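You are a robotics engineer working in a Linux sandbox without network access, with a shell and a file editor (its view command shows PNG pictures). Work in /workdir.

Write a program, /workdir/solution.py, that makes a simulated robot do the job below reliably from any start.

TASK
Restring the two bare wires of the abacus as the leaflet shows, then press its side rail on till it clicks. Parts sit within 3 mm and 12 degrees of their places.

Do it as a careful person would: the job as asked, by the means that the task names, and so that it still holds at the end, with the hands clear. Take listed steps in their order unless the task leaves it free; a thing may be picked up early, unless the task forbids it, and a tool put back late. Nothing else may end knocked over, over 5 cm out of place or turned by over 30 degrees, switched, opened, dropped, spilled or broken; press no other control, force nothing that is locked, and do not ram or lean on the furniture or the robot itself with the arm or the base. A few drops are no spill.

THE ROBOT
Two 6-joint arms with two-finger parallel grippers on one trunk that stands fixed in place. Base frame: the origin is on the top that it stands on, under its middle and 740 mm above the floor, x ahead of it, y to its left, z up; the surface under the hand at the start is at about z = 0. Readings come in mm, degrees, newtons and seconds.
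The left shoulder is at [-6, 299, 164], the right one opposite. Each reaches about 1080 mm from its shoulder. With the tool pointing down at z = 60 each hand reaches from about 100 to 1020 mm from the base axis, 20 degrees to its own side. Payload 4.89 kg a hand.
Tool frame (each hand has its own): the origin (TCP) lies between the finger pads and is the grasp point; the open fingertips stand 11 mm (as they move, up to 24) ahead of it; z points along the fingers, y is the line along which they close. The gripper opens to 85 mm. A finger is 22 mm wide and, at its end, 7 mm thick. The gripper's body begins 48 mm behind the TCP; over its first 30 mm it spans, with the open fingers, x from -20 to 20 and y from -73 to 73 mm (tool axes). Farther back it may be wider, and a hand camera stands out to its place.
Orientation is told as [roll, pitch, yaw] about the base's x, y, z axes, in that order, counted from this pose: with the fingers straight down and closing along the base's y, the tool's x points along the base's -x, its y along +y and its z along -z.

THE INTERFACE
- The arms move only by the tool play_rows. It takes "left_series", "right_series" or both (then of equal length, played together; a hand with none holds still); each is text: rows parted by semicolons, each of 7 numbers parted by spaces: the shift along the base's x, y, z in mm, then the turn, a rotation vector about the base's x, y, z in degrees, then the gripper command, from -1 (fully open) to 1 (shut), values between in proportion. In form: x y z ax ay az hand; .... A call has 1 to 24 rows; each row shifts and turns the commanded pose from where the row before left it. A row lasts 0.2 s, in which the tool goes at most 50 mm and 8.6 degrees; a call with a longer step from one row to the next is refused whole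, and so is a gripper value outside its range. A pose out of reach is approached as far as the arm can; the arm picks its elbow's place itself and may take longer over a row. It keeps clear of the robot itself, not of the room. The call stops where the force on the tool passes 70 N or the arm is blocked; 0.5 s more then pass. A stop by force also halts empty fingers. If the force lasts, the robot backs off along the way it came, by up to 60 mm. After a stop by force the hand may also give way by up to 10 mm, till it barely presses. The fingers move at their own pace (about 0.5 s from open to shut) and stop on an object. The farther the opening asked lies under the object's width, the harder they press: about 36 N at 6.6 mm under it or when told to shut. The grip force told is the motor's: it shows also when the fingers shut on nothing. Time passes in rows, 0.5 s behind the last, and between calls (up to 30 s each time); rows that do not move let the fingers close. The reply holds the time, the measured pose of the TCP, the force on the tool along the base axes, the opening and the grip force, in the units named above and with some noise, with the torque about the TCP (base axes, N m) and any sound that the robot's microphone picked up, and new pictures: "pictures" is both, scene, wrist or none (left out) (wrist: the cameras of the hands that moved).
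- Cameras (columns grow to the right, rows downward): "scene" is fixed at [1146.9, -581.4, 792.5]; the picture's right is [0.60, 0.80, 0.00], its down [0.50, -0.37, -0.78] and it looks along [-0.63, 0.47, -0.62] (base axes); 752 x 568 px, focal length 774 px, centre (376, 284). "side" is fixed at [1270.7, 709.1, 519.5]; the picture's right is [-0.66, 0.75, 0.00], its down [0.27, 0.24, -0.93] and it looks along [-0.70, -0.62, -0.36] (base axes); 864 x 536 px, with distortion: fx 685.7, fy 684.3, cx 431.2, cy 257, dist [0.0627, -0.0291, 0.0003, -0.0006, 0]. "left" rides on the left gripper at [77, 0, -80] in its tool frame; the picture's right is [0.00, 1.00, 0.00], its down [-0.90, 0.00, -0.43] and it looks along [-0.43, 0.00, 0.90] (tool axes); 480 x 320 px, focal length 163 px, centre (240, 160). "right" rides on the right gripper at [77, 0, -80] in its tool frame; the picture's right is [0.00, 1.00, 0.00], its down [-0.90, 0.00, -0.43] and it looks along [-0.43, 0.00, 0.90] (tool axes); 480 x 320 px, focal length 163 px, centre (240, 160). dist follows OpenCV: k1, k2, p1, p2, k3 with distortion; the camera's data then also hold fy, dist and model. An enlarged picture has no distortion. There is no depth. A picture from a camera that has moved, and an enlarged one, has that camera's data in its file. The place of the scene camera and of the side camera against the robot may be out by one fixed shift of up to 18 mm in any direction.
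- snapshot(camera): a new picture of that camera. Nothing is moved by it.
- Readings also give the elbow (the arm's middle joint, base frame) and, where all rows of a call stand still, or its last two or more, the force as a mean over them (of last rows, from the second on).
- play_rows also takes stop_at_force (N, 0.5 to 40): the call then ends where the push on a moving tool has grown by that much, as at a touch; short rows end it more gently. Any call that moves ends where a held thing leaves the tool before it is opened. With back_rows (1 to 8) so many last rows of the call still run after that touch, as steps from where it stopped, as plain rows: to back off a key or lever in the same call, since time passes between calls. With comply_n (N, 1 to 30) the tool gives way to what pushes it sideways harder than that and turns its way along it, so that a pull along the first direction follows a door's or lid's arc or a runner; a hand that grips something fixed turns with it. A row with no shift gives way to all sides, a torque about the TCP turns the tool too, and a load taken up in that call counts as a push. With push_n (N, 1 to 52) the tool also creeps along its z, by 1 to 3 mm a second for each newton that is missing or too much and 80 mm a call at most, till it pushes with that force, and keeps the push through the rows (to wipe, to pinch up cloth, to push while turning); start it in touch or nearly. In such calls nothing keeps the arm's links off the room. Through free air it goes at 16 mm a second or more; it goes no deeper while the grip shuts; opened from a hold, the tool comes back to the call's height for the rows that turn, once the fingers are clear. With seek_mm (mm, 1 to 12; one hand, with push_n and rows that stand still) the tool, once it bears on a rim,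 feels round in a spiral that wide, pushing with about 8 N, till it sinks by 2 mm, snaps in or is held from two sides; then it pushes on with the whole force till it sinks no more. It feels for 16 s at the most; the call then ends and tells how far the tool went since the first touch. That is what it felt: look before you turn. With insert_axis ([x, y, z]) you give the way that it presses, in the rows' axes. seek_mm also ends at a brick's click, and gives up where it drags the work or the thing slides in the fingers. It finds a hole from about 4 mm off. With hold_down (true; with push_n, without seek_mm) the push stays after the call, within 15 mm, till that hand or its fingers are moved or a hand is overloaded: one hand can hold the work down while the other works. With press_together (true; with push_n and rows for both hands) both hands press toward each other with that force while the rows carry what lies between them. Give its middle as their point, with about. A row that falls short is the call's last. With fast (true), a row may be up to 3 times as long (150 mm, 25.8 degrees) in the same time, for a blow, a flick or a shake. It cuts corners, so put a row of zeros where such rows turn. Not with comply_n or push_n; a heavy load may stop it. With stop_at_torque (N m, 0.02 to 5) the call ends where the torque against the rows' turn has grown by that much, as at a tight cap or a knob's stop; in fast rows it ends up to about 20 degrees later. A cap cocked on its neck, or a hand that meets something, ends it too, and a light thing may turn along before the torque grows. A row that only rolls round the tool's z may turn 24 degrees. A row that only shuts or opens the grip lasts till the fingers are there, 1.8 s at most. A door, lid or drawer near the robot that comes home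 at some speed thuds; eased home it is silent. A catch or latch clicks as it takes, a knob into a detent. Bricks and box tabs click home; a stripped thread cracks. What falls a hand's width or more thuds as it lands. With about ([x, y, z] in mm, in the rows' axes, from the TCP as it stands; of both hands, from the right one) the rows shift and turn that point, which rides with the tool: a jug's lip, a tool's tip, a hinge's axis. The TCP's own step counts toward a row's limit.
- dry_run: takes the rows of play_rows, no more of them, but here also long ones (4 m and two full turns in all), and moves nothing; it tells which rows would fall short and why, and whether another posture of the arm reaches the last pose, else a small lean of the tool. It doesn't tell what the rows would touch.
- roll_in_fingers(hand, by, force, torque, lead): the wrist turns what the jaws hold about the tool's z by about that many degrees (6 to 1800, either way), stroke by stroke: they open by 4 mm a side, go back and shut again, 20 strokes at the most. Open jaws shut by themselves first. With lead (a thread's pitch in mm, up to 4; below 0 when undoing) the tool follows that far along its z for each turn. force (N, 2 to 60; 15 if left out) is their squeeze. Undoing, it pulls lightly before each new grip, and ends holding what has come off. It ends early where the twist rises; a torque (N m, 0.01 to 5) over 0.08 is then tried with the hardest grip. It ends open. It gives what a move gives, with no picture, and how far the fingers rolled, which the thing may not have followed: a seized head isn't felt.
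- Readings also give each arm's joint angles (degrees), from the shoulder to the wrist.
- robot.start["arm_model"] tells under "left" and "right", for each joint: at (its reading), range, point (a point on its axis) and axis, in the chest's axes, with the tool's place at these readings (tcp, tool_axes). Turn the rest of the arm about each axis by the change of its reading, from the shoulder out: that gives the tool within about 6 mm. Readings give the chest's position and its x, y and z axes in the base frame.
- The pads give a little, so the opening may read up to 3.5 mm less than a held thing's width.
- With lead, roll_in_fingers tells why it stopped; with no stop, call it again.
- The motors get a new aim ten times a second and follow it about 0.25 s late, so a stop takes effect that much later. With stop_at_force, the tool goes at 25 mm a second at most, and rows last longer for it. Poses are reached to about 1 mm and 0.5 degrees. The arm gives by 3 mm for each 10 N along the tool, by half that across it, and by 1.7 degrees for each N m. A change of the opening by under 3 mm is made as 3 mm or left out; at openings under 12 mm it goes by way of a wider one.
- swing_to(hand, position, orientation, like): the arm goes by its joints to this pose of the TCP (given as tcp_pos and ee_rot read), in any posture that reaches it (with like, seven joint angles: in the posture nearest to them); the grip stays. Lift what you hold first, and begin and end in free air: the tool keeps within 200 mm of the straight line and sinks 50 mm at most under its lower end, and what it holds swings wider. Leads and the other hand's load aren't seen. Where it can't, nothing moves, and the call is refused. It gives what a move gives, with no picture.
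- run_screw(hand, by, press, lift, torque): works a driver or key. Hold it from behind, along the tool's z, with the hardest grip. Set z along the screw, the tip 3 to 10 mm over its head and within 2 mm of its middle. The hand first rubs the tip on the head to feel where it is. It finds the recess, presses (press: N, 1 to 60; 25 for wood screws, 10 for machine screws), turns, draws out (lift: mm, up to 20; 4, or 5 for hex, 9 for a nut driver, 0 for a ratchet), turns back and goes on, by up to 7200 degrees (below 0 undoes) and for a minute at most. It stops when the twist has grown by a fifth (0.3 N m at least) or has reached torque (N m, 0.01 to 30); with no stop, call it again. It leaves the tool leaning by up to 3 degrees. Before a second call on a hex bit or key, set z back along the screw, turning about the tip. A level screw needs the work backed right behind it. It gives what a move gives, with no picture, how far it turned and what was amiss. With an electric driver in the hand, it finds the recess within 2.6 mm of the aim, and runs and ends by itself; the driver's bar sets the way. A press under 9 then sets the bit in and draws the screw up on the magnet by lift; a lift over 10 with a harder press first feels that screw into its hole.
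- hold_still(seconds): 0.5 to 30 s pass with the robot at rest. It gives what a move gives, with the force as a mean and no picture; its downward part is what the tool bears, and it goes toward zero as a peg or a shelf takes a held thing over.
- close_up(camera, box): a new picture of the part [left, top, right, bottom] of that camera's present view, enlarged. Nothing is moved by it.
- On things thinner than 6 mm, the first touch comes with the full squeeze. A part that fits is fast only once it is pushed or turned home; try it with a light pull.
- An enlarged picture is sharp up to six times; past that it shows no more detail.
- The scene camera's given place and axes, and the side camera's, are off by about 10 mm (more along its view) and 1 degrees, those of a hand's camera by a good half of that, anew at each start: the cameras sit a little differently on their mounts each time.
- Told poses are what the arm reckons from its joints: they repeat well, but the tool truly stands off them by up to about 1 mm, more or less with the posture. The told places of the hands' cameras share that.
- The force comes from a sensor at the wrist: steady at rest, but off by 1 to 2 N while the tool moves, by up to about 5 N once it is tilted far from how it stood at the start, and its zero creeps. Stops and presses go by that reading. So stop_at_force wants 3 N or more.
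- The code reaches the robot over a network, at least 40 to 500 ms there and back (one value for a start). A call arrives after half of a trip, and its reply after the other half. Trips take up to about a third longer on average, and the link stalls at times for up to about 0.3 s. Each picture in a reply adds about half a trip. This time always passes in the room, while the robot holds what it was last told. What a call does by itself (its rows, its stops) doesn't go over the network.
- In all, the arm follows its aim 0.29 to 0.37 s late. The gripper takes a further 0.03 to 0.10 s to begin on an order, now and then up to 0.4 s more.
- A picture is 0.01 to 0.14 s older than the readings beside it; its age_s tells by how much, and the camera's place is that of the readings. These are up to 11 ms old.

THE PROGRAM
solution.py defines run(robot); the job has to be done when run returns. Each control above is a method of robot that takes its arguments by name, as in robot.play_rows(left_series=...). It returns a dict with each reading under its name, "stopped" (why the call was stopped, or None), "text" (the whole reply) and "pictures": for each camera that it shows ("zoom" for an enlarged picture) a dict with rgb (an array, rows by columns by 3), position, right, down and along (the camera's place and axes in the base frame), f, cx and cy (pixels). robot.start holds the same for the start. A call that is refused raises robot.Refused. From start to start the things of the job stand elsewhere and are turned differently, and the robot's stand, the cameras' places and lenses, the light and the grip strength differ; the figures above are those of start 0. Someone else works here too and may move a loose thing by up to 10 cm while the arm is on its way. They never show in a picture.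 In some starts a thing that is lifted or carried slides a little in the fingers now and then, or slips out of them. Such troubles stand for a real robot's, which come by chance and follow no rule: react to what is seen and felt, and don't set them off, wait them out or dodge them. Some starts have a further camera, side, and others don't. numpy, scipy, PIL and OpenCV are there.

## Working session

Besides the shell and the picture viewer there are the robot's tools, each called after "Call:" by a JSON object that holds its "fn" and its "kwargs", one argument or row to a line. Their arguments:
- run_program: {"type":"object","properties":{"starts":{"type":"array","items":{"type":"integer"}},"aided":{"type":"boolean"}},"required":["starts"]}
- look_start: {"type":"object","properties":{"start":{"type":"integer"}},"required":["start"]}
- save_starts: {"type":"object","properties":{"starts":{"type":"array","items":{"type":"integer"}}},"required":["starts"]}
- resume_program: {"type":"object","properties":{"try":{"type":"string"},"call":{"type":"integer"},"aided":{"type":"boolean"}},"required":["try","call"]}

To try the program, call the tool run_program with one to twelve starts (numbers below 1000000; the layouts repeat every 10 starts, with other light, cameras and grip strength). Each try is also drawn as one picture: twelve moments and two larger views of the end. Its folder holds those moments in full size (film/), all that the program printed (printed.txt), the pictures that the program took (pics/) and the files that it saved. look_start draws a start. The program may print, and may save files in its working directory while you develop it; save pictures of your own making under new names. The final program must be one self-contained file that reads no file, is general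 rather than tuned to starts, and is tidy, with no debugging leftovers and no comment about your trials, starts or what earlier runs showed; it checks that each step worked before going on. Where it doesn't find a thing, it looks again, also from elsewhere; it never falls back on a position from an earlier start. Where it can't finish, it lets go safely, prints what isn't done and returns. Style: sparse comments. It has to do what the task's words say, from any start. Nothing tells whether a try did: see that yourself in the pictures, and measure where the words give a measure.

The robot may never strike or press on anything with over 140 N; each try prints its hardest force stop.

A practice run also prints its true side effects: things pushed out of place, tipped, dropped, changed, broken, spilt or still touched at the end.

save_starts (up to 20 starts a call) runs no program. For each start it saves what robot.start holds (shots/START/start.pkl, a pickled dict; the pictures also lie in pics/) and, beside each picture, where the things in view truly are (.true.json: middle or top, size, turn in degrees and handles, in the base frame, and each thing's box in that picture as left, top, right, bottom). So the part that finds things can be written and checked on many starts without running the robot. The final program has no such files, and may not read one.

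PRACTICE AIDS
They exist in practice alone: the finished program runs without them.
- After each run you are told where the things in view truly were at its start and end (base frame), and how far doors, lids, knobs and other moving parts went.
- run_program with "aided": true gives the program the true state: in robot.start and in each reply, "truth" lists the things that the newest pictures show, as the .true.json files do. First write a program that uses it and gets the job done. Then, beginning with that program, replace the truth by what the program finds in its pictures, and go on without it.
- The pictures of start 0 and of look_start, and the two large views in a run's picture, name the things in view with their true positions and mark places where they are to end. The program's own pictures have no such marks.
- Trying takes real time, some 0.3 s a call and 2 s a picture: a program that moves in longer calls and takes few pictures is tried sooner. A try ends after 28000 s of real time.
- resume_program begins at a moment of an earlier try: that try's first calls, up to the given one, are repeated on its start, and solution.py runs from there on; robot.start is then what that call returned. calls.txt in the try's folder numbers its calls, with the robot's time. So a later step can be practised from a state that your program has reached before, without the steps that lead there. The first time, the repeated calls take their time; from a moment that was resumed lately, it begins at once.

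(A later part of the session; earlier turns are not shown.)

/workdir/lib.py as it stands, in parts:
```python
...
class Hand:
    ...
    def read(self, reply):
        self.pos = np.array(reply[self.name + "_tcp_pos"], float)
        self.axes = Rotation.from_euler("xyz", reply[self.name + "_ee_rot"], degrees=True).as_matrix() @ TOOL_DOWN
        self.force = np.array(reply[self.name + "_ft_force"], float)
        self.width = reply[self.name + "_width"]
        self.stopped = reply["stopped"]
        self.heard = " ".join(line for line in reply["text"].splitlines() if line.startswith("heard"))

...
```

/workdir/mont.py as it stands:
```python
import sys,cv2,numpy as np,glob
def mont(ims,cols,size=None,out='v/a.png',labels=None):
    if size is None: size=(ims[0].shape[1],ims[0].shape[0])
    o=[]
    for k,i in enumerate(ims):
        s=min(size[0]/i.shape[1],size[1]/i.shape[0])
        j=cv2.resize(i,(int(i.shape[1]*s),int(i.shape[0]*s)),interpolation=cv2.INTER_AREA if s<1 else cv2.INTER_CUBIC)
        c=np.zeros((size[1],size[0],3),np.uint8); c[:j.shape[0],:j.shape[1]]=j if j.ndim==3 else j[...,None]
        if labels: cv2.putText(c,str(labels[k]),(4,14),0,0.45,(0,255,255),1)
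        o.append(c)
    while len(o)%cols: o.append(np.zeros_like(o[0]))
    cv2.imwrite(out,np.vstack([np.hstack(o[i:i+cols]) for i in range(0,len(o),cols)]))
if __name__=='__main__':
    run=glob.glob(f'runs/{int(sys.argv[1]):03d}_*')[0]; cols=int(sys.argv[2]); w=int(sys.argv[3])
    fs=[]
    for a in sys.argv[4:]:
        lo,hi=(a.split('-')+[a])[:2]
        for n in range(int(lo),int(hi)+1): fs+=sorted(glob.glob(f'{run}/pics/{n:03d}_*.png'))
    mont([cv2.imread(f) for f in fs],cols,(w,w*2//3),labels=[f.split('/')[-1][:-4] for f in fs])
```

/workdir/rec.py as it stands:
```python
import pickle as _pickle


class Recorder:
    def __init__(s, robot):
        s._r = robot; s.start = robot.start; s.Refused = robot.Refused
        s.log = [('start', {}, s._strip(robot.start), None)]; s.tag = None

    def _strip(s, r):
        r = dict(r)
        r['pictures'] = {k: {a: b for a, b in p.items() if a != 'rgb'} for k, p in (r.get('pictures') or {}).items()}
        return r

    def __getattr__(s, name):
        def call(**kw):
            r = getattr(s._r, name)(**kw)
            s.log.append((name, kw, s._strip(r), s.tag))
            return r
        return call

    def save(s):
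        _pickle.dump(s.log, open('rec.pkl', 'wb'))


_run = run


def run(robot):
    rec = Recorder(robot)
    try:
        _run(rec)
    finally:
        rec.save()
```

Call:
{"fn": "run_program", "kwargs": {
  "starts": [30,31,32,33,34,35,36,37,38,39],
  "aided": true
}}

```text
start 30: the program ran to its end; ended at 100 s after 69 calls; force stops 0; side effects: none; picture: runs/009_start30/film.png
truly, at the start (base frame, mm): light abacus bead middle [493.0, -136.0, 16.0], turned 90.0 degrees; light abacus bead middle [559.0, -138.0, 16.0], turned 90.0 degrees; light abacus bead middle [466.0, 360.0, 16.0], turned 53.0 degrees; light abacus bead middle [657.0, -265.0, 16.0], turned 150.0 degrees; dark abacus bead middle [494.0, -251.0, 16.0], turned 90.0 degrees; dark abacus bead middle [553.0, 284.0, 16.0], turned 90.0 degrees; light abacus bead middle [557.0, -194.0, 16.0], turned 90.0 degrees; light abacus bead middle [599.0, 11.0, 6.0], turned -5.0 degrees; light abacus bead middle [532.0, 240.0, 6.0], turned 113.0 degrees; light abacus bead middle [494.0, -194.0, 16.0], turned 90.0 degrees; light abacus bead middle [601.0, -228.0, 16.0], turned -33.0 degrees; dark abacus bead middle [589.0, 343.0, 16.0], turned 90.0 degrees; dark abacus bead middle [556.0, -253.0, 16.0], turned 90.0 degrees; light abacus bead middle [442.0, 312.0, 16.0], turned -67.0 degrees; abacus side rail middle [525.0, 419.0, 26.0], turned -180.0 degrees; open abacus frame middle [505.0, 80.0, 100.0], turned 90.0 degrees
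truly, at the end (base frame, mm): light abacus bead middle [493.0, -136.0, 16.0], turned 90.0 degrees; light abacus bead middle [559.0, -138.0, 16.0], turned 90.0 degrees; light abacus bead middle [466.0, 360.0, 16.0], turned 53.0 degrees; light abacus bead middle [657.0, -265.0, 16.0], turned 150.0 degrees; dark abacus bead middle [494.0, -251.0, 16.0], turned 90.0 degrees; dark abacus bead middle [553.0, 284.0, 16.0], turned 90.0 degrees; light abacus bead middle [557.0, -194.0, 16.0], turned 90.0 degrees; light abacus bead middle [599.0, 11.0, 6.0], turned -5.0 degrees; light abacus bead middle [532.0, 240.0, 6.0], turned 113.0 degrees; light abacus bead middle [494.0, -194.0, 16.0], turned 90.0 degrees; light abacus bead middle [601.0, -228.0, 16.0], turned -33.0 degrees; dark abacus bead middle [589.0, 343.0, 16.0], turned 90.0 degrees; dark abacus bead middle [556.0, -253.0, 16.0], turned 90.0 degrees; light abacus bead middle [442.0, 312.0, 16.0], turned -67.0 degrees; abacus side rail middle [525.0, 419.0, 26.0], turned -180.0 degrees; noodle machine crank middle [276.0, -644.0, 187.0], turned to 0.0 degrees (shut 0.0, open 360.0)
truly, parts that move: noodle machine crank turns from 0 (shut) to 360 (open) degrees: 0 at the start, 0 to 0 on the way, 0 at the end
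left [-0.4 -0.9  0.4] None
left [ 0.1 -0.4  0.2] None
left [-0.5 -0.5 -0.2] None
left [-0.7 -0.4 -0.5] None
left [-0.7 -0.3  0. ] None
left [-0.7 -0.3 -0.3] None
left [-0.7 -0.1  0.4] None
left [0.1 0.3 0.4] None
left [ 0.3 -0.2 -0.1] None
right [-0.8 -0.2 -0.8] None
right [-0.4 -1.1 -0.5] None
right [ 0.  -0.9 -1.1] None
right [-0.4 -1.2 -0.4] None
right [-0.8 -0.4 -0.5] None
right [-0.6 -0.6 -0.4] None
right [-0.8 -0.8  0.1] None
right [-0.1  0.1 -0.1] None
right [-0.1  0.2 -0.6] None

start 31: the program ran to its end; ended at 86 s after 69 calls; force stops 0; side effects: none; picture: runs/009_start31/film.png
truly, at the start (base frame, mm): light abacus bead middle [493.0, -136.0, 16.0], turned 90.0 degrees; light abacus bead middle [559.0, -138.0, 16.0], turned 90.0 degrees; light abacus bead middle [467.0, 336.0, 16.0], turned -73.0 degrees; light abacus bead middle [656.0, -369.0, 6.0], turned 69.0 degrees; dark abacus bead middle [494.0, -251.0, 16.0], turned 90.0 degrees; dark abacus bead middle [496.0, 242.0, 6.0], turned 170.0 degrees; light abacus bead middle [557.0, -194.0, 16.0], turned 90.0 degrees; light abacus bead middle [429.0, -182.0, 16.0], turned 16.0 degrees; light abacus bead middle [486.0, 285.0, 16.0], turned 90.0 degrees; light abacus bead middle [494.0, -194.0, 16.0], turned 90.0 degrees; light abacus bead middle [624.0, -195.0, 16.0], turned 90.0 degrees; dark abacus bead middle [624.0, 404.0, 16.0], turned -97.0 degrees; dark abacus bead middle [556.0, -253.0, 16.0], turned 90.0 degrees; light abacus bead middle [669.0, 209.0, 6.0], turned 3.0 degrees; abacus side rail middle [506.0, 493.0, 17.0], turned 126.0 degrees; open abacus frame middle [505.0, 80.0, 100.0], turned 90.0 degrees
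truly, at the end (base frame, mm): light abacus bead middle [493.0, -136.0, 16.0], turned 90.0 degrees; light abacus bead middle [559.0, -138.0, 16.0], turned 90.0 degrees; light abacus bead middle [467.0, 336.0, 16.0], turned -73.0 degrees; light abacus bead middle [656.0, -369.0, 6.0], turned 69.0 degrees; dark abacus bead middle [494.0, -251.0, 16.0], turned 90.0 degrees; dark abacus bead middle [496.0, 242.0, 6.0], turned 170.0 degrees; light abacus bead middle [557.0, -194.0, 16.0], turned 90.0 degrees; light abacus bead middle [429.0, -182.0, 16.0], turned 16.0 degrees; light abacus bead middle [486.0, 285.0, 16.0], turned 90.0 degrees; light abacus bead middle [494.0, -194.0, 16.0], turned 90.0 degrees; light abacus bead middle [624.0, -195.0, 16.0], turned 90.0 degrees; dark abacus bead middle [624.0, 404.0, 16.0], turned -97.0 degrees; dark abacus bead middle [556.0, -253.0, 16.0], turned 90.0 degrees; light abacus bead middle [669.0, 209.0, 6.0], turned 3.0 degrees; abacus side rail middle [506.0, 493.0, 17.0], turned 126.0 degrees; noodle machine crank middle [276.0, -644.0, 187.0], turned to 0.0 degrees (shut 0.0, open 360.0)
truly, parts that move: noodle machine crank turns from 0 (shut) to 360 (open) degrees: 0 at the start, 0 to 0 on the way, 0 at the end
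left [-0.6 -0.8 -0.2] None
left [-0.4  0.1 -0.1] None
left [-0.4 -0.1  0.1] None
left [-1.  -0.5 -0.5] None
left [-0.7  0.1 -0.3] None
left [-0.2 -0.5  0.5] None
left [-1.  -0.2  0.6] None
left [0.2 0.2 0.1] None
left [-0.1 -0.1 -0.3] None
right [-1.  -1.  -0.9] None
right [-0.8 -0.9 -0.3] None
right [-0.5 -1.2 -1.3] None
right [-1.4 -0.8 -0.6] None
right [-0.5 -0.2 -1. ] None
right [-1.  -0.4 -0.1] None
right [-1.1  0.  -0.2] None
right [-0.2 -0.5 -0.2] None
right [-0.1 -0.3 -0.5] None

start 32: the program ran to its end; ended at 120 s after 69 calls; force stops 0; side effects: none; picture: runs/009_start32/film.png
truly, at the start (base frame, mm): light abacus bead middle [493.0, -336.0, 16.0], turned 90.0 degrees; light abacus bead middle [559.0, -338.0, 16.0], turned 90.0 degrees; light abacus bead middle [488.0, 152.0, 16.0], turned -107.0 degrees; light abacus bead middle [701.0, -325.0, 6.0], turned 109.0 degrees; dark abacus bead middle [494.0, -451.0, 16.0], turned 90.0 degrees; dark abacus bead middle [598.0, 41.0, 6.0], turned -8.0 degrees; light abacus bead middle [557.0, -394.0, 16.0], turned 90.0 degrees; light abacus bead middle [626.0, -335.0, 16.0], turned 90.0 degrees; light abacus bead middle [486.0, 85.0, 16.0], turned 90.0 degrees; light abacus bead middle [582.0, -441.0, 16.0], turned -79.0 degrees; light abacus bead middle [624.0, -442.0, 16.0], turned -8.0 degrees; dark abacus bead middle [590.0, 143.0, 16.0], turned 90.0 degrees; dark abacus bead middle [536.0, -437.0, 16.0], turned -119.0 degrees; light abacus bead middle [412.0, 304.0, 6.0], turned -119.0 degrees; abacus side rail middle [525.0, 219.0, 26.0], turned -180.0 degrees; open abacus frame middle [505.0, -120.0, 100.0], turned 90.0 degrees
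truly, at the end (base frame, mm): light abacus bead middle [493.0, -336.0, 16.0], turned 90.0 degrees; light abacus bead middle [559.0, -338.0, 16.0], turned 90.0 degrees; light abacus bead middle [488.0, 152.0, 16.0], turned -107.0 degrees; light abacus bead middle [701.0, -325.0, 6.0], turned 109.0 degrees; dark abacus bead middle [494.0, -451.0, 16.0], turned 90.0 degrees; dark abacus bead middle [598.0, 41.0, 6.0], turned -8.0 degrees; light abacus bead middle [557.0, -394.0, 16.0], turned 90.0 degrees; light abacus bead middle [626.0, -335.0, 16.0], turned 90.0 degrees; light abacus bead middle [486.0, 85.0, 16.0], turned 90.0 degrees; light abacus bead middle [582.0, -441.0, 16.0], turned -79.0 degrees; light abacus bead middle [624.0, -442.0, 16.0], turned -8.0 degrees; dark abacus bead middle [590.0, 143.0, 16.0], turned 90.0 degrees; dark abacus bead middle [536.0, -437.0, 16.0], turned -119.0 degrees; light abacus bead middle [412.0, 304.0, 6.0], turned -119.0 degrees; abacus side rail middle [525.0, 219.0, 26.0], turned -180.0 degrees; green felt board middle [525.0, -395.0, 5.0], turned 90.0 degrees
left [-0.3 -0.4 -0.1] None
left [ 0.2 -0.3  0.3] None
left [-0.1  0.1  0.1] None
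left [-0.6 -0.4  0.4] None
left [-0.4  0.2  0.2] None
left [-0.7  0.  -0.1] None
left [-0.9  0.3  0.3] None
left [-0.2  0.3  0.6] None
left [ 0.  -0.2  0.2] None
right [-0.5 -0.3 -0.3] None
right [-0.3 -1.2 -1. ] None
right [-0.6 -0.2 -0.2] None
right [-0.7 -0.9 -0.5] None
right [-0.4 -0.2 -0.6] None
right [-0.2 -0.7 -0.2] None
right [-1.3 -0.4  0.1] None
right [ 0.   0.1 -0.6] None
right [ 0.2 -0.2 -0.8] None

start 33: the program ran to its end; ended at 101 s after 69 calls; force stops 0; side effects: none; picture: runs/009_start33/film.png
truly, at the start (base frame, mm): light abacus bead middle [493.0, -336.0, 16.0], turned 90.0 degrees; light abacus bead middle [559.0, -338.0, 16.0], turned 90.0 degrees; light abacus bead middle [485.0, 172.0, 16.0], turned -99.0 degrees; light abacus bead middle [440.0, -541.0, 6.0], turned 65.0 degrees; dark abacus bead middle [494.0, -452.0, 16.0], turned 90.0 degrees; dark abacus bead middle [599.0, 56.0, 16.0], turned -89.0 degrees; light abacus bead middle [557.0, -394.0, 16.0], turned 90.0 degrees; light abacus bead middle [619.0, -199.0, 6.0], turned -51.0 degrees; light abacus bead middle [486.0, 85.0, 16.0], turned 90.0 degrees; light abacus bead middle [494.0, -394.0, 16.0], turned 90.0 degrees; light abacus bead middle [624.0, -395.0, 16.0], turned 90.0 degrees; dark abacus bead middle [610.0, 102.0, 16.0], turned 132.0 degrees; dark abacus bead middle [556.0, -453.0, 16.0], turned 90.0 degrees; light abacus bead middle [677.0, 154.0, 11.0], turned -84.0 degrees; abacus side rail middle [544.0, 303.0, 12.0], turned 163.0 degrees; open abacus frame middle [505.0, -120.0, 100.0], turned 90.0 degrees
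truly, at the end (base frame, mm): light abacus bead middle [493.0, -336.0, 16.0], turned 90.0 degrees; light abacus bead middle [559.0, -338.0, 16.0], turned 90.0 degrees; light abacus bead middle [485.0, 172.0, 16.0], turned -99.0 degrees; light abacus bead middle [440.0, -541.0, 6.0], turned 65.0 degrees; dark abacus bead middle [494.0, -452.0, 16.0], turned 90.0 degrees; dark abacus bead middle [599.0, 56.0, 16.0], turned -89.0 degrees; light abacus bead middle [557.0, -394.0, 16.0], turned 90.0 degrees; light abacus bead middle [619.0, -199.0, 6.0], turned -51.0 degrees; light abacus bead middle [486.0, 85.0, 16.0], turned 90.0 degrees; light abacus bead middle [494.0, -394.0, 16.0], turned 90.0 degrees; light abacus bead middle [624.0, -395.0, 16.0], turned 90.0 degrees; dark abacus bead middle [610.0, 102.0, 16.0], turned 132.0 degrees; dark abacus bead middle [556.0, -453.0, 16.0], turned 90.0 degrees; light abacus bead middle [677.0, 154.0, 11.0], turned -84.0 degrees; abacus side rail middle [544.0, 303.0, 12.0], turned 163.0 degrees; green felt board middle [525.0, -395.0, 5.0], turned 90.0 degrees
left [-0.6 -0.7  0.2] None
left [-0.7 -0.1  0.7] None
left [-0.3 -0.2  0.1] None
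left [-0.2 -0.5  0.7] None
left [-0.3  0.3  0.3] None
left [-0.2  0.   0. ] None
left [-0.7  0.4  0.7] None
left [-0.3  0.9  0.7] None
left [0.  0.4 0.6] None
right [-0.5  0.4 -0.9] None
right [-0.3  0.3 -0.9] None
right [-0.3  0.6 -0.9] None
right [-0.7  0.6 -1.2] None
right [-0.8  0.5 -1.6] None
right [-0.7  0.2 -1. ] None
right [-0.8  0.5 -0.5] None
right [ 0.   0.8 -0.9] None
right [ 0.1  0.8 -0.9] None

start 34: the program ran to its end; ended at 96 s after 69 calls; force stops 0; side effects: none; picture: runs/009_start34/film.png
truly, at the start (base frame, mm): light abacus bead middle [493.0, -336.0, 16.0], turned 90.0 degrees; light abacus bead middle [559.0, -338.0, 16.0], turned 90.0 degrees; light abacus bead middle [504.0, 122.0, 16.0], turned 155.0 degrees; light abacus bead middle [417.0, -522.0, 6.0], turned -131.0 degrees; dark abacus bead middle [472.0, -452.0, 16.0], turned 61.0 degrees; dark abacus bead middle [592.0, 60.0, 6.0], turned 107.0 degrees; light abacus bead middle [557.0, -394.0, 16.0], turned 90.0 degrees; light abacus bead middle [425.0, -186.0, 6.0], turned 152.0 degrees; light abacus bead middle [547.0, 69.0, 11.0], turned -56.0 degrees; light abacus bead middle [494.0, -394.0, 16.0], turned 90.0 degrees; light abacus bead middle [624.0, -395.0, 16.0], turned 90.0 degrees; dark abacus bead middle [596.0, 159.0, 16.0], turned 86.0 degrees; dark abacus bead middle [556.0, -453.0, 16.0], turned 90.0 degrees; light abacus bead middle [680.0, -47.0, 6.0], turned 149.0 degrees; abacus side rail middle [630.0, 291.0, 16.0], turned 138.0 degrees; open abacus frame middle [505.0, -120.0, 100.0], turned 90.0 degrees
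truly, at the end (base frame, mm): light abacus bead middle [493.0, -336.0, 16.0], turned 90.0 degrees; light abacus bead middle [559.0, -338.0, 16.0], turned 90.0 degrees; light abacus bead middle [504.0, 122.0, 16.0], turned 155.0 degrees; light abacus bead middle [417.0, -522.0, 6.0], turned -131.0 degrees; dark abacus bead middle [472.0, -452.0, 16.0], turned 61.0 degrees; dark abacus bead middle [592.0, 60.0, 6.0], turned 107.0 degrees; light abacus bead middle [557.0, -394.0, 16.0], turned 90.0 degrees; light abacus bead middle [425.0, -186.0, 6.0], turned 152.0 degrees; light abacus bead middle [547.0, 69.0, 11.0], turned -56.0 degrees; light abacus bead middle [494.0, -394.0, 16.0], turned 90.0 degrees; light abacus bead middle [624.0, -395.0, 16.0], turned 90.0 degrees; dark abacus bead middle [596.0, 159.0, 16.0], turned 86.0 degrees; dark abacus bead middle [556.0, -453.0, 16.0], turned 90.0 degrees; light abacus bead middle [680.0, -47.0, 6.0], turned 149.0 degrees; abacus side rail middle [630.0, 291.0, 16.0], turned 138.0 degrees; green felt board middle [525.0, -395.0, 5.0], turned 90.0 degrees
left [-0.4 -0.5 -0.2] None
left [ 0.  -0.2  0. ] None
left [-0.8 -0.2 -0.3] None
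left [-0.3 -0.3 -0.3] None
left [-0.5  0.4 -0.2] None
left [-0.2 -0.4 -0.5] None
left [-1.   0.4  0. ] None
left [-0.2 -0.2  0.1] None
left [ 0.1 -0.1 -0.1] None
right [-0.8  0.  -0.1] None
right [-0.3 -0.5 -0.3] None
right [-0.3 -0.4 -0.1] None
right [-0.6 -0.5 -1.1] None
right [-0.6  0.1 -0.9] None
right [-0.9 -0.3 -0.5] None
right [-1.  -0.6 -0.6] None
right [-0.4  0.2 -0.3] None
right [-0.3  0.1 -0.3] None

start 35: the program ran to its end; ended at 101 s after 69 calls; force stops 0; side effects: none; picture: runs/009_start35/film.png
truly, at the start (base frame, mm): light abacus bead middle [493.0, -136.0, 16.0], turned 90.0 degrees; light abacus bead middle [559.0, -138.0, 16.0], turned 90.0 degrees; light abacus bead middle [499.0, 352.0, 16.0], turned 139.0 degrees; light abacus bead middle [531.0, -370.0, 6.0], turned -85.0 degrees; dark abacus bead middle [472.0, -236.0, 16.0], turned -15.0 degrees; dark abacus bead middle [535.0, 259.0, 16.0], turned 73.0 degrees; light abacus bead middle [557.0, -194.0, 16.0], turned 90.0 degrees; light abacus bead middle [670.0, -2.0, 6.0], turned 150.0 degrees; light abacus bead middle [494.0, 285.0, 16.0], turned 92.0 degrees; light abacus bead middle [494.0, -194.0, 16.0], turned 90.0 degrees; light abacus bead middle [624.0, -195.0, 16.0], turned 90.0 degrees; dark abacus bead middle [596.0, 346.0, 16.0], turned 92.0 degrees; dark abacus bead middle [556.0, -253.0, 16.0], turned 90.0 degrees; light abacus bead middle [648.0, 529.0, 6.0], turned 12.0 degrees; abacus side rail middle [427.0, 379.0, 18.0], turned 84.0 degrees; open abacus frame middle [505.0, 80.0, 100.0], turned 90.0 degrees
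truly, at the end (base frame, mm): light abacus bead middle [493.0, -136.0, 16.0], turned 90.0 degrees; light abacus bead middle [559.0, -138.0, 16.0], turned 90.0 degrees; light abacus bead middle [499.0, 352.0, 16.0], turned 139.0 degrees; light abacus bead middle [531.0, -370.0, 6.0], turned -85.0 degrees; dark abacus bead middle [472.0, -236.0, 16.0], turned -15.0 degrees; dark abacus bead middle [535.0, 259.0, 16.0], turned 73.0 degrees; light abacus bead middle [557.0, -194.0, 16.0], turned 90.0 degrees; light abacus bead middle [670.0, -2.0, 6.0], turned 150.0 degrees; light abacus bead middle [494.0, 285.0, 16.0], turned 92.0 degrees; light abacus bead middle [494.0, -194.0, 16.0], turned 90.0 degrees; light abacus bead middle [624.0, -195.0, 16.0], turned 90.0 degrees; dark abacus bead middle [596.0, 346.0, 16.0], turned 92.0 degrees; dark abacus bead middle [556.0, -253.0, 16.0], turned 90.0 degrees; light abacus bead middle [648.0, 529.0, 6.0], turned 12.0 degrees; abacus side rail middle [427.0, 379.0, 18.0], turned 84.0 degrees; noodle machine crank middle [276.0, -644.0, 187.0], turned to 0.0 degrees (shut 0.0, open 360.0)
truly, parts that move: noodle machine crank turns from 0 (shut) to 360 (open) degrees: 0 at the start, 0 to 0 on the way, 0 at the end
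left [-0.2  0.3  0.3] None
left [-0.4  0.9 -0.7] None
left [-0.4  0.3 -0.4] None
left [-0.9 -0.7 -0.6] None
left [-0.8  0.2 -0.9] None
left [-0.9  0.3  0.2] None
left [-1.7  0.   0.1] None
left [-0.5  0.4  0. ] None
left [-0.3 -0.2 -0.3] None
right [-0.2 -0.8 -0.1] None
right [ 0.  -0.4 -0.3] None
right [ 0.1 -1.1 -0.7] None
right [-0.9 -0.7 -0.5] None
right [-0.9 -0.5 -0.8] None
right [-0.6 -0.4 -0.6] None
right [-0.8 -0.1  0. ] None
right [-0.5 -0.1 -0.5] None
right [-0.3  0.  -0.2] None

start 36: the program ran to its end; ended at 98 s after 69 calls; force stops 0; side effects: none; picture: runs/009_start36/film.png
truly, at the start (base frame, mm): light abacus bead middle [493.0, -336.0, 16.0], turned 90.0 degrees; light abacus bead middle [559.0, -338.0, 16.0], turned 90.0 degrees; light abacus bead middle [485.0, 123.0, 16.0], turned -12.0 degrees; light abacus bead middle [703.0, -341.0, 6.0], turned -30.0 degrees; dark abacus bead middle [494.0, -451.0, 16.0], turned 90.0 degrees; dark abacus bead middle [581.0, 59.0, 6.0], turned 24.0 degrees; light abacus bead middle [557.0, -394.0, 16.0], turned 90.0 degrees; light abacus bead middle [432.0, -411.0, 16.0], turned 8.0 degrees; light abacus bead middle [493.0, 77.0, 16.0], turned 31.0 degrees; light abacus bead middle [494.0, -394.0, 16.0], turned 90.0 degrees; light abacus bead middle [624.0, -395.0, 16.0], turned 90.0 degrees; dark abacus bead middle [592.0, 161.0, 16.0], turned 91.0 degrees; dark abacus bead middle [567.0, -438.0, 16.0], turned 126.0 degrees; light abacus bead middle [430.0, 226.0, 16.0], turned 5.0 degrees; abacus side rail middle [576.0, 319.0, 15.0], turned 89.0 degrees; open abacus frame middle [505.0, -120.0, 100.0], turned 90.0 degrees
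truly, at the end (base frame, mm): light abacus bead middle [493.0, -336.0, 16.0], turned 90.0 degrees; light abacus bead middle [559.0, -338.0, 16.0], turned 90.0 degrees; light abacus bead middle [485.0, 123.0, 16.0], turned -12.0 degrees; light abacus bead middle [703.0, -341.0, 6.0], turned -30.0 degrees; dark abacus bead middle [494.0, -451.0, 16.0], turned 90.0 degrees; dark abacus bead middle [581.0, 59.0, 6.0], turned 24.0 degrees; light abacus bead middle [557.0, -394.0, 16.0], turned 90.0 degrees; light abacus bead middle [432.0, -411.0, 16.0], turned 8.0 degrees; light abacus bead middle [493.0, 77.0, 16.0], turned 31.0 degrees; light abacus bead middle [494.0, -394.0, 16.0], turned 90.0 degrees; light abacus bead middle [624.0, -395.0, 16.0], turned 90.0 degrees; dark abacus bead middle [592.0, 161.0, 16.0], turned 91.0 degrees; dark abacus bead middle [567.0, -438.0, 16.0], turned 126.0 degrees; light abacus bead middle [430.0, 226.0, 16.0], turned 5.0 degrees; abacus side rail middle [576.0, 319.0, 15.0], turned 89.0 degrees; green felt board middle [525.0, -395.0, 5.0], turned 90.0 degrees
left [-0.1 -0.2  0.6] None
left [-0.4  0.7 -0.2] None
left [-0.4 -1.5  0.3] None
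left [-0.3 -0.9  0.2] None
left [-0.7  0.1  0.3] None
left [-0.6 -0.3  0.3] None
left [-1.2  0.1  0.4] None
left [-0.1  0.2  0.5] None
left [-0.4  0.1  0.7] None
right [-0.8 -0.2 -0.1] None
right [-1.  -0.6 -0.7] None
right [-1.4 -0.4 -0.3] None
right [-0.7 -1.  -0.5] None
right [-1.1  0.1 -0.2] None
right [-1.2 -0.5 -0.6] None
right [-1.1  0.2  0.1] None
right [ 0.1  0.  -0.4] None
right [ 0.2 -0.1 -0.4] None

start 37: the program ran to its end; ended at 94 s after 69 calls; force stops 0; side effects: none; picture: runs/009_start37/film.png
truly, at the start (base frame, mm): light abacus bead middle [493.0, -336.0, 16.0], turned 90.0 degrees; light abacus bead middle [559.0, -338.0, 16.0], turned 90.0 degrees; light abacus bead middle [510.0, 126.0, 16.0], turned 10.0 degrees; light abacus bead middle [412.0, -420.0, 16.0], turned 81.0 degrees; dark abacus bead middle [494.0, -452.0, 16.0], turned 90.0 degrees; dark abacus bead middle [530.0, 62.0, 16.0], turned 55.0 degrees; light abacus bead middle [557.0, -394.0, 16.0], turned 90.0 degrees; light abacus bead middle [433.0, -365.0, 16.0], turned 7.0 degrees; light abacus bead middle [601.0, 38.0, 6.0], turned 140.0 degrees; light abacus bead middle [494.0, -394.0, 16.0], turned 90.0 degrees; light abacus bead middle [624.0, -395.0, 16.0], turned 90.0 degrees; dark abacus bead middle [610.0, 151.0, 16.0], turned -28.0 degrees; dark abacus bead middle [556.0, -453.0, 16.0], turned 90.0 degrees; light abacus bead middle [685.0, -96.0, 6.0], turned 180.0 degrees; abacus side rail middle [523.0, 234.0, 23.0], turned -163.0 degrees; open abacus frame middle [505.0, -120.0, 100.0], turned 90.0 degrees
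truly, at the end (base frame, mm): light abacus bead middle [493.0, -336.0, 16.0], turned 90.0 degrees; light abacus bead middle [559.0, -338.0, 16.0], turned 90.0 degrees; light abacus bead middle [510.0, 126.0, 16.0], turned 10.0 degrees; light abacus bead middle [412.0, -420.0, 16.0], turned 81.0 degrees; dark abacus bead middle [494.0, -452.0, 16.0], turned 90.0 degrees; dark abacus bead middle [530.0, 62.0, 16.0], turned 55.0 degrees; light abacus bead middle [557.0, -394.0, 16.0], turned 90.0 degrees; light abacus bead middle [433.0, -365.0, 16.0], turned 7.0 degrees; light abacus bead middle [601.0, 38.0, 6.0], turned 140.0 degrees; light abacus bead middle [494.0, -394.0, 16.0], turned 90.0 degrees; light abacus bead middle [624.0, -395.0, 16.0], turned 90.0 degrees; dark abacus bead middle [610.0, 151.0, 16.0], turned -28.0 degrees; dark abacus bead middle [556.0, -453.0, 16.0], turned 90.0 degrees; light abacus bead middle [685.0, -96.0, 6.0], turned 180.0 degrees; abacus side rail middle [523.0, 234.0, 23.0], turned -163.0 degrees; green felt board middle [525.0, -395.0, 5.0], turned 90.0 degrees
left [-0.7 -0.2 -0.3] None
left [-0.1  0.   0.3] None
left [-0.2  0.6  0. ] None
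left [-0.7  0.1 -0.6] None
left [0. 0. 0.] None
left [-0.2  0.   0.5] None
left [-0.4  0.7  0.5] None
left [-0.1  0.9 -0.1] None
left [0.3 0.2 0.6] None
right [-0.5  0.2 -0.8] None
right [-0.6 -1.  -0.9] None
right [-0.6 -0.3 -0.8] None
right [-0.1 -0.4 -0.7] None
right [-0.2  0.  -1.3] None
right [-0.1 -0.2 -1. ] None
right [ 0.  -0.4  0.5] None
right [ 0.2 -0.4 -0.2] None
right [ 0.6 -0.2 -0.8] None

start 38: the program ran to its end; ended at 97 s after 69 calls; force stops 0; side effects: none; picture: runs/009_start38/film.png
truly, at the start (base frame, mm): light abacus bead middle [493.0, -86.0, 16.0], turned 90.0 degrees; light abacus bead middle [559.0, -88.0, 16.0], turned 90.0 degrees; light abacus bead middle [514.0, 411.0, 16.0], turned -100.0 degrees; light abacus bead middle [391.0, -281.0, 6.0], turned -22.0 degrees; dark abacus bead middle [474.0, -187.0, 16.0], turned 34.0 degrees; dark abacus bead middle [590.0, 329.0, 16.0], turned -81.0 degrees; light abacus bead middle [557.0, -144.0, 16.0], turned 90.0 degrees; light abacus bead middle [664.0, 2.0, 6.0], turned 123.0 degrees; light abacus bead middle [486.0, 335.0, 16.0], turned 90.0 degrees; light abacus bead middle [494.0, -144.0, 16.0], turned 90.0 degrees; light abacus bead middle [624.0, -145.0, 16.0], turned 90.0 degrees; dark abacus bead middle [590.0, 393.0, 16.0], turned 90.0 degrees; dark abacus bead middle [556.0, -203.0, 16.0], turned 90.0 degrees; light abacus bead middle [674.0, 425.0, 10.0], turned 110.0 degrees; abacus side rail middle [583.0, 547.0, 8.0], turned -177.0 degrees; open abacus frame middle [505.0, 130.0, 100.0], turned 90.0 degrees
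truly, at the end (base frame, mm): light abacus bead middle [493.0, -86.0, 16.0], turned 90.0 degrees; light abacus bead middle [559.0, -88.0, 16.0], turned 90.0 degrees; light abacus bead middle [514.0, 411.0, 16.0], turned -100.0 degrees; light abacus bead middle [391.0, -281.0, 6.0], turned -22.0 degrees; dark abacus bead middle [474.0, -187.0, 16.0], turned 34.0 degrees; dark abacus bead middle [590.0, 329.0, 16.0], turned -81.0 degrees; light abacus bead middle [557.0, -144.0, 16.0], turned 90.0 degrees; light abacus bead middle [664.0, 2.0, 6.0], turned 123.0 degrees; light abacus bead middle [486.0, 335.0, 16.0], turned 90.0 degrees; light abacus bead middle [494.0, -144.0, 16.0], turned 90.0 degrees; light abacus bead middle [624.0, -145.0, 16.0], turned 90.0 degrees; dark abacus bead middle [590.0, 393.0, 16.0], turned 90.0 degrees; dark abacus bead middle [556.0, -203.0, 16.0], turned 90.0 degrees; light abacus bead middle [674.0, 425.0, 10.0], turned 110.0 degrees; abacus side rail middle [583.0, 547.0, 8.0], turned -177.0 degrees; noodle machine crank middle [276.0, -594.0, 187.0], turned to 0.0 degrees (shut 0.0, open 360.0)
truly, parts that move: noodle machine crank turns from 0 (shut) to 360 (open) degrees: 0 at the start, 0 to 0 on the way, 0 at the end
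left [-0.2 -0.4  0.3] None
left [-0.2 -0.1  0.6] None
left [-0.3 -0.2  0.7] None
left [-0.1  0.   0.5] None
left [-0.3  0.8 -0.4] None
left [-0.3  1.  -0.2] None
left [-0.2  0.4  0.4] None
left [0.5 0.6 0.1] None
left [0.7 0.3 0.5] None
right [-0.1  0.4 -0.4] None
right [ 0.4 -0.4  0.1] None
right [-0.3  0.1 -0.3] None
right [ 0.6 -0.4 -0.2] None
right [ 0.2 -0.2 -0.4] None
right [ 0.   0.1 -0.5] None
right [0. 0. 0.] None
right [0.7 0.1 0.4] None
right [ 0.7 -0.1  0.2] None

start 39: the program ran to its end; ended at 102 s after 69 calls; force stops 0; side effects: none; picture: runs/009_start39/film.png
truly, at the start (base frame, mm): light abacus bead middle [493.0, -336.0, 16.0], turned 90.0 degrees; light abacus bead middle [559.0, -338.0, 16.0], turned 90.0 degrees; light abacus bead middle [473.0, 149.0, 16.0], turned 171.0 degrees; light abacus bead middle [664.0, -471.0, 16.0], turned -111.0 degrees; dark abacus bead middle [494.0, -451.0, 16.0], turned 90.0 degrees; dark abacus bead middle [600.0, 29.0, 6.0], turned -7.0 degrees; light abacus bead middle [557.0, -394.0, 16.0], turned 90.0 degrees; light abacus bead middle [634.0, -240.0, 6.0], turned 23.0 degrees; light abacus bead middle [557.0, 89.0, 16.0], turned 150.0 degrees; light abacus bead middle [494.0, -394.0, 16.0], turned 90.0 degrees; light abacus bead middle [624.0, -395.0, 16.0], turned 90.0 degrees; dark abacus bead middle [623.0, 155.0, 16.0], turned 78.0 degrees; dark abacus bead middle [556.0, -453.0, 16.0], turned 90.0 degrees; light abacus bead middle [702.0, 29.0, 6.0], turned 104.0 degrees; abacus side rail middle [509.0, 318.0, 17.0], turned -109.0 degrees; open abacus frame middle [505.0, -120.0, 100.0], turned 90.0 degrees
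truly, at the end (base frame, mm): light abacus bead middle [493.0, -336.0, 16.0], turned 90.0 degrees; light abacus bead middle [559.0, -338.0, 16.0], turned 90.0 degrees; light abacus bead middle [473.0, 149.0, 16.0], turned 171.0 degrees; light abacus bead middle [664.0, -471.0, 16.0], turned -111.0 degrees; dark abacus bead middle [494.0, -451.0, 16.0], turned 90.0 degrees; dark abacus bead middle [600.0, 29.0, 6.0], turned -7.0 degrees; light abacus bead middle [557.0, -394.0, 16.0], turned 90.0 degrees; light abacus bead middle [634.0, -240.0, 6.0], turned 23.0 degrees; light abacus bead middle [557.0, 89.0, 16.0], turned 150.0 degrees; light abacus bead middle [494.0, -394.0, 16.0], turned 90.0 degrees; light abacus bead middle [624.0, -395.0, 16.0], turned 90.0 degrees; dark abacus bead middle [623.0, 155.0, 16.0], turned 78.0 degrees; dark abacus bead middle [556.0, -453.0, 16.0], turned 90.0 degrees; light abacus bead middle [702.0, 29.0, 6.0], turned 104.0 degrees; abacus side rail middle [509.0, 318.0, 17.0], turned -109.0 degrees; green felt board middle [525.0, -395.0, 5.0], turned 90.0 degrees
left [-0.5 -1.2 -0.4] None
left [-0.6 -0.9 -0.4] None
left [ 0.1 -1.5 -0.1] None
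left [-0.4 -1.1  0. ] None
left [-0.7  0.1  0.1] None
left [-0.4 -0.3 -0.3] None
left [-0.8  0.1 -0.1] None
left [-0.3 -0.2  0.2] None
left [-0.1 -0.1 -0.1] None
right [ 0.1 -0.9 -0.4] None
right [-0.2 -0.3  0. ] None
right [ 0.3 -0.8 -0.5] None
right [-0.2 -1.  -1. ] None
right [ 0.2 -0.6 -1. ] None
right [-0.2 -0.5 -0.8] None
right [-0.9 -0.3  0. ] None
right [ 0.   0.3 -0.8] None
right [ 0.3  0.2 -0.9] None
```

```bash
cd /workdir
cat > data.py <<'EOF'
import pickle,glob,numpy as np,cv2,os
from mont import mont
np.set_printoptions(precision=2,suppress=True,linewidth=170)
def load(start,run='*'):
    f=sorted(glob.glob(f'runs/{run}_start{start}/log.pkl'))[-1]
    return pickle.load(open(f,'rb'))
def tag(e): return e[0] if isinstance(e[0],str) else e[0][0]
def bgr(e): return e[2]['rgb'][...,::-1].copy()
def rec(start,run='*',lazy=False):
    f=sorted(glob.glob(f'runs/{run}_start{start}*/rec.pkl'))
    f=[x for x in f if x.split('/')[1].split('_')[1]==f'start{start}'][-1]
    L=pickle.load(open(f,'rb')); d=os.path.dirname(f)
    for n,e in enumerate(L):
        for k,p in e[2]['pictures'].items():
            p['file']=f'{d}/pics/{n:03d}_{k}.png'
            if not lazy: fill(p)
    return L
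def fill(p):
    if 'rgb' not in p: p['rgb']=cv2.imread(p['file'])[...,::-1].copy()
    return p
def pics(L,t,hand):
    return [fill(e[2]['pictures']['zoom']) for e in L if e[3]==t and e[0]=='close_up' and e[1]['camera']==hand]
def show(v): return np.clip(np.nan_to_num(v.rgb if hasattr(v,'rgb') else v),0,255).astype(np.uint8)[...,::-1].copy()
def dots(im,px,col=(0,0,255),k=1):
    for u in np.reshape(px,(-1,2)):
        if np.all(np.abs(u)<5000): cv2.circle(im,tuple(np.round(((u+.5)*k-.5)*16).astype(int).tolist()),10,col,-1,cv2.LINE_AA,4)
    return im
EOF
python3 - <<'EOF'
from data import *
L=rec(33)
mont([show(p['rgb']) for p in pics(L,'survey','left')+pics(L,'wires','left')],4,(400,267))
mont([show(p['rgb']) for p in pics(L,'grip','scene')+pics(rec(30),'grip','scene')],2,out='v/b.png')
EOF
```

```text
[ WARN:0@0.081] global loadsave.cpp:275 findDecoder imread_('runs/009_start33/pics/006_zoom.png'): can't open/read file: check file path/integrity
Traceback (most recent call last):
  File "<stdin>", line 2, in <module>
  File "/workdir/data.py", line 16, in rec
    if not lazy: fill(p)
                 ~~~~^^^
  File "/workdir/data.py", line 19, in fill
    if 'rgb' not in p: p['rgb']=cv2.imread(p['file'])[...,::-1].copy()
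                                ~~~~~~~~~~~~~~~~~~~~~^^^^^^^^^^
TypeError: 'NoneType' object is not subscriptable
```

View /workdir/v/a.png

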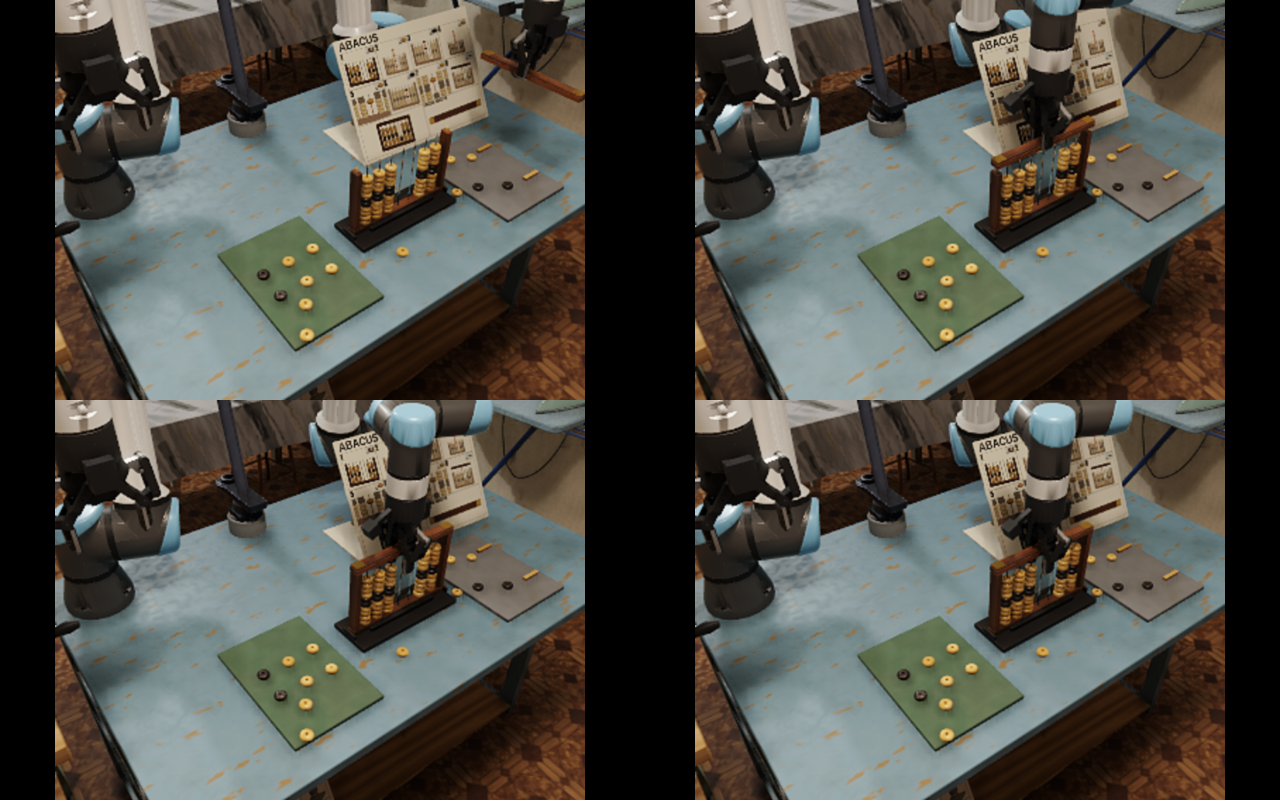

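View /workdir/v/b.png

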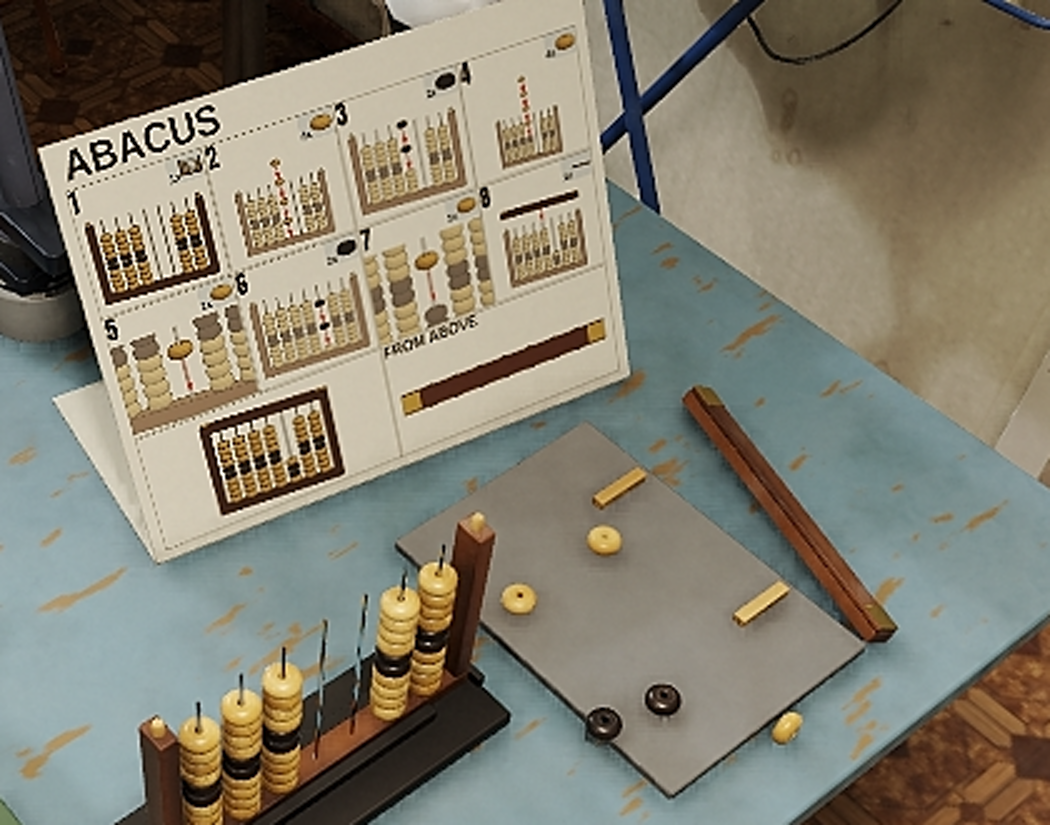

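```bash
cd /workdir && ls runs/009_start33/pics | grep png | tr '\n' ' '; head -12 runs/009_start33/calls.txt; ls runs/009_start33
```

```text
000_left.png 000_right.png 000_scene.png 000_side.png 003_zoom.png 004_zoom.png 007_zoom.png 008_zoom.png 010_zoom.png 011_zoom.png 014_zoom.png 015_zoom.png 017_zoom.png 020_zoom.png 022_zoom.png 024_zoom.png 027_zoom.png 029_zoom.png 032_zoom.png 034_zoom.png 037_zoom.png 041_zoom.png 042_zoom.png 044_zoom.png 045_zoom.png 048_zoom.png 049_zoom.png 051_zoom.png 052_zoom.png 055_zoom.png 057_zoom.png 059_zoom.png 062_zoom.png 064_zoom.png 067_zoom.png 069_zoom.png 072_zoom.png 075_zoom.png 079_zoom.png 082_zoom.png 1 2.3 s play_rows
2 4.2 s play_rows
3 4.4 s close_up
4 4.8 s close_up
5 7.2 s play_rows
6 7.4 s close_up
7 7.8 s close_up
8 10.6 s play_rows
9 10.8 s close_up
10 11.1 s close_up
11 13.5 s play_rows
12 13.7 s close_up
calls.txt
film
film.png
pics
printed.txt
rec.pkl
solution.py
```

```bash
cd /workdir && python3 - <<'EOF'
s=open('data.py').read()
s=s.replace('''    for n,e in enumerate(L):
        for k,p in e[2]['pictures'].items():
            p['file']=f'{d}/pics/{n:03d}_{k}.png'
''','''    Z=iter(sorted(glob.glob(f'{d}/pics/*_zoom.png'),key=lambda x:int(os.path.basename(x).split('_')[0])))
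    for n,e in enumerate(L):
        for k,p in e[2]['pictures'].items():
            p['file']=next(Z) if k=='zoom' else f'{d}/pics/000_{k}.png'
''')
open('data.py','w').write(s)
EOF
python3 - <<'EOF'
from data import *
L=rec(33)
mont([show(p['rgb']) for p in pics(L,'survey','left')+pics(L,'wires','left')],4,(400,267))
mont([show(p['rgb']) for p in pics(L,'grip','scene')+pics(rec(30),'grip','scene')],2,out='v/b.png')
print([e[2]['text'] for e in L[5:7]])
EOF
```

```text
["clock: 7.2\nleft_tcp_pos: [530.1, 129.9, 330.4]\nleft_ee_rot: [0.0, 24.9, -25.1]\nleft_ft_force: [0.6, -1.2, -0.5]\nleft_moment: [0.19, 0.07, -0.04]\nleft_width: 85.3\nleft_grip_force: 0.2\nleft_joint angles: [18.8, 21.9, 0.0, 63.2, 60.3, 92.6, -5.7]\nleft_elbow: [208.2, 362.1, 558.2]\nright_tcp_pos: [449.6, -449.2, 399.6]\nright_ee_rot: [-0.1, 0.0, 0.0]\nright_ft_force: [0.1, 0.3, -0.1]\nright_moment: [-0.05, 0.03, 0.0]\nright_width: 85.3\nright_grip_force: 0.1\nright_joint angles: [-24.3, -16.2, 0.0, 96.0, 79.9, 90.0, -24.3]\nright_elbow: [-45.2, -365.1, 572.1]\nleft joints allow a turn about the tool's z of: [170.0, -180.0]\nchest position: [-0.1, 0.1, 163.8]\nchest axes: [[1.0, 0.0, 0.0], [0.0, 1.0, 0.0], [0.0, 0.0, 1.0]]", '1.72 times; it has an f, cx and cy of its own']
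```

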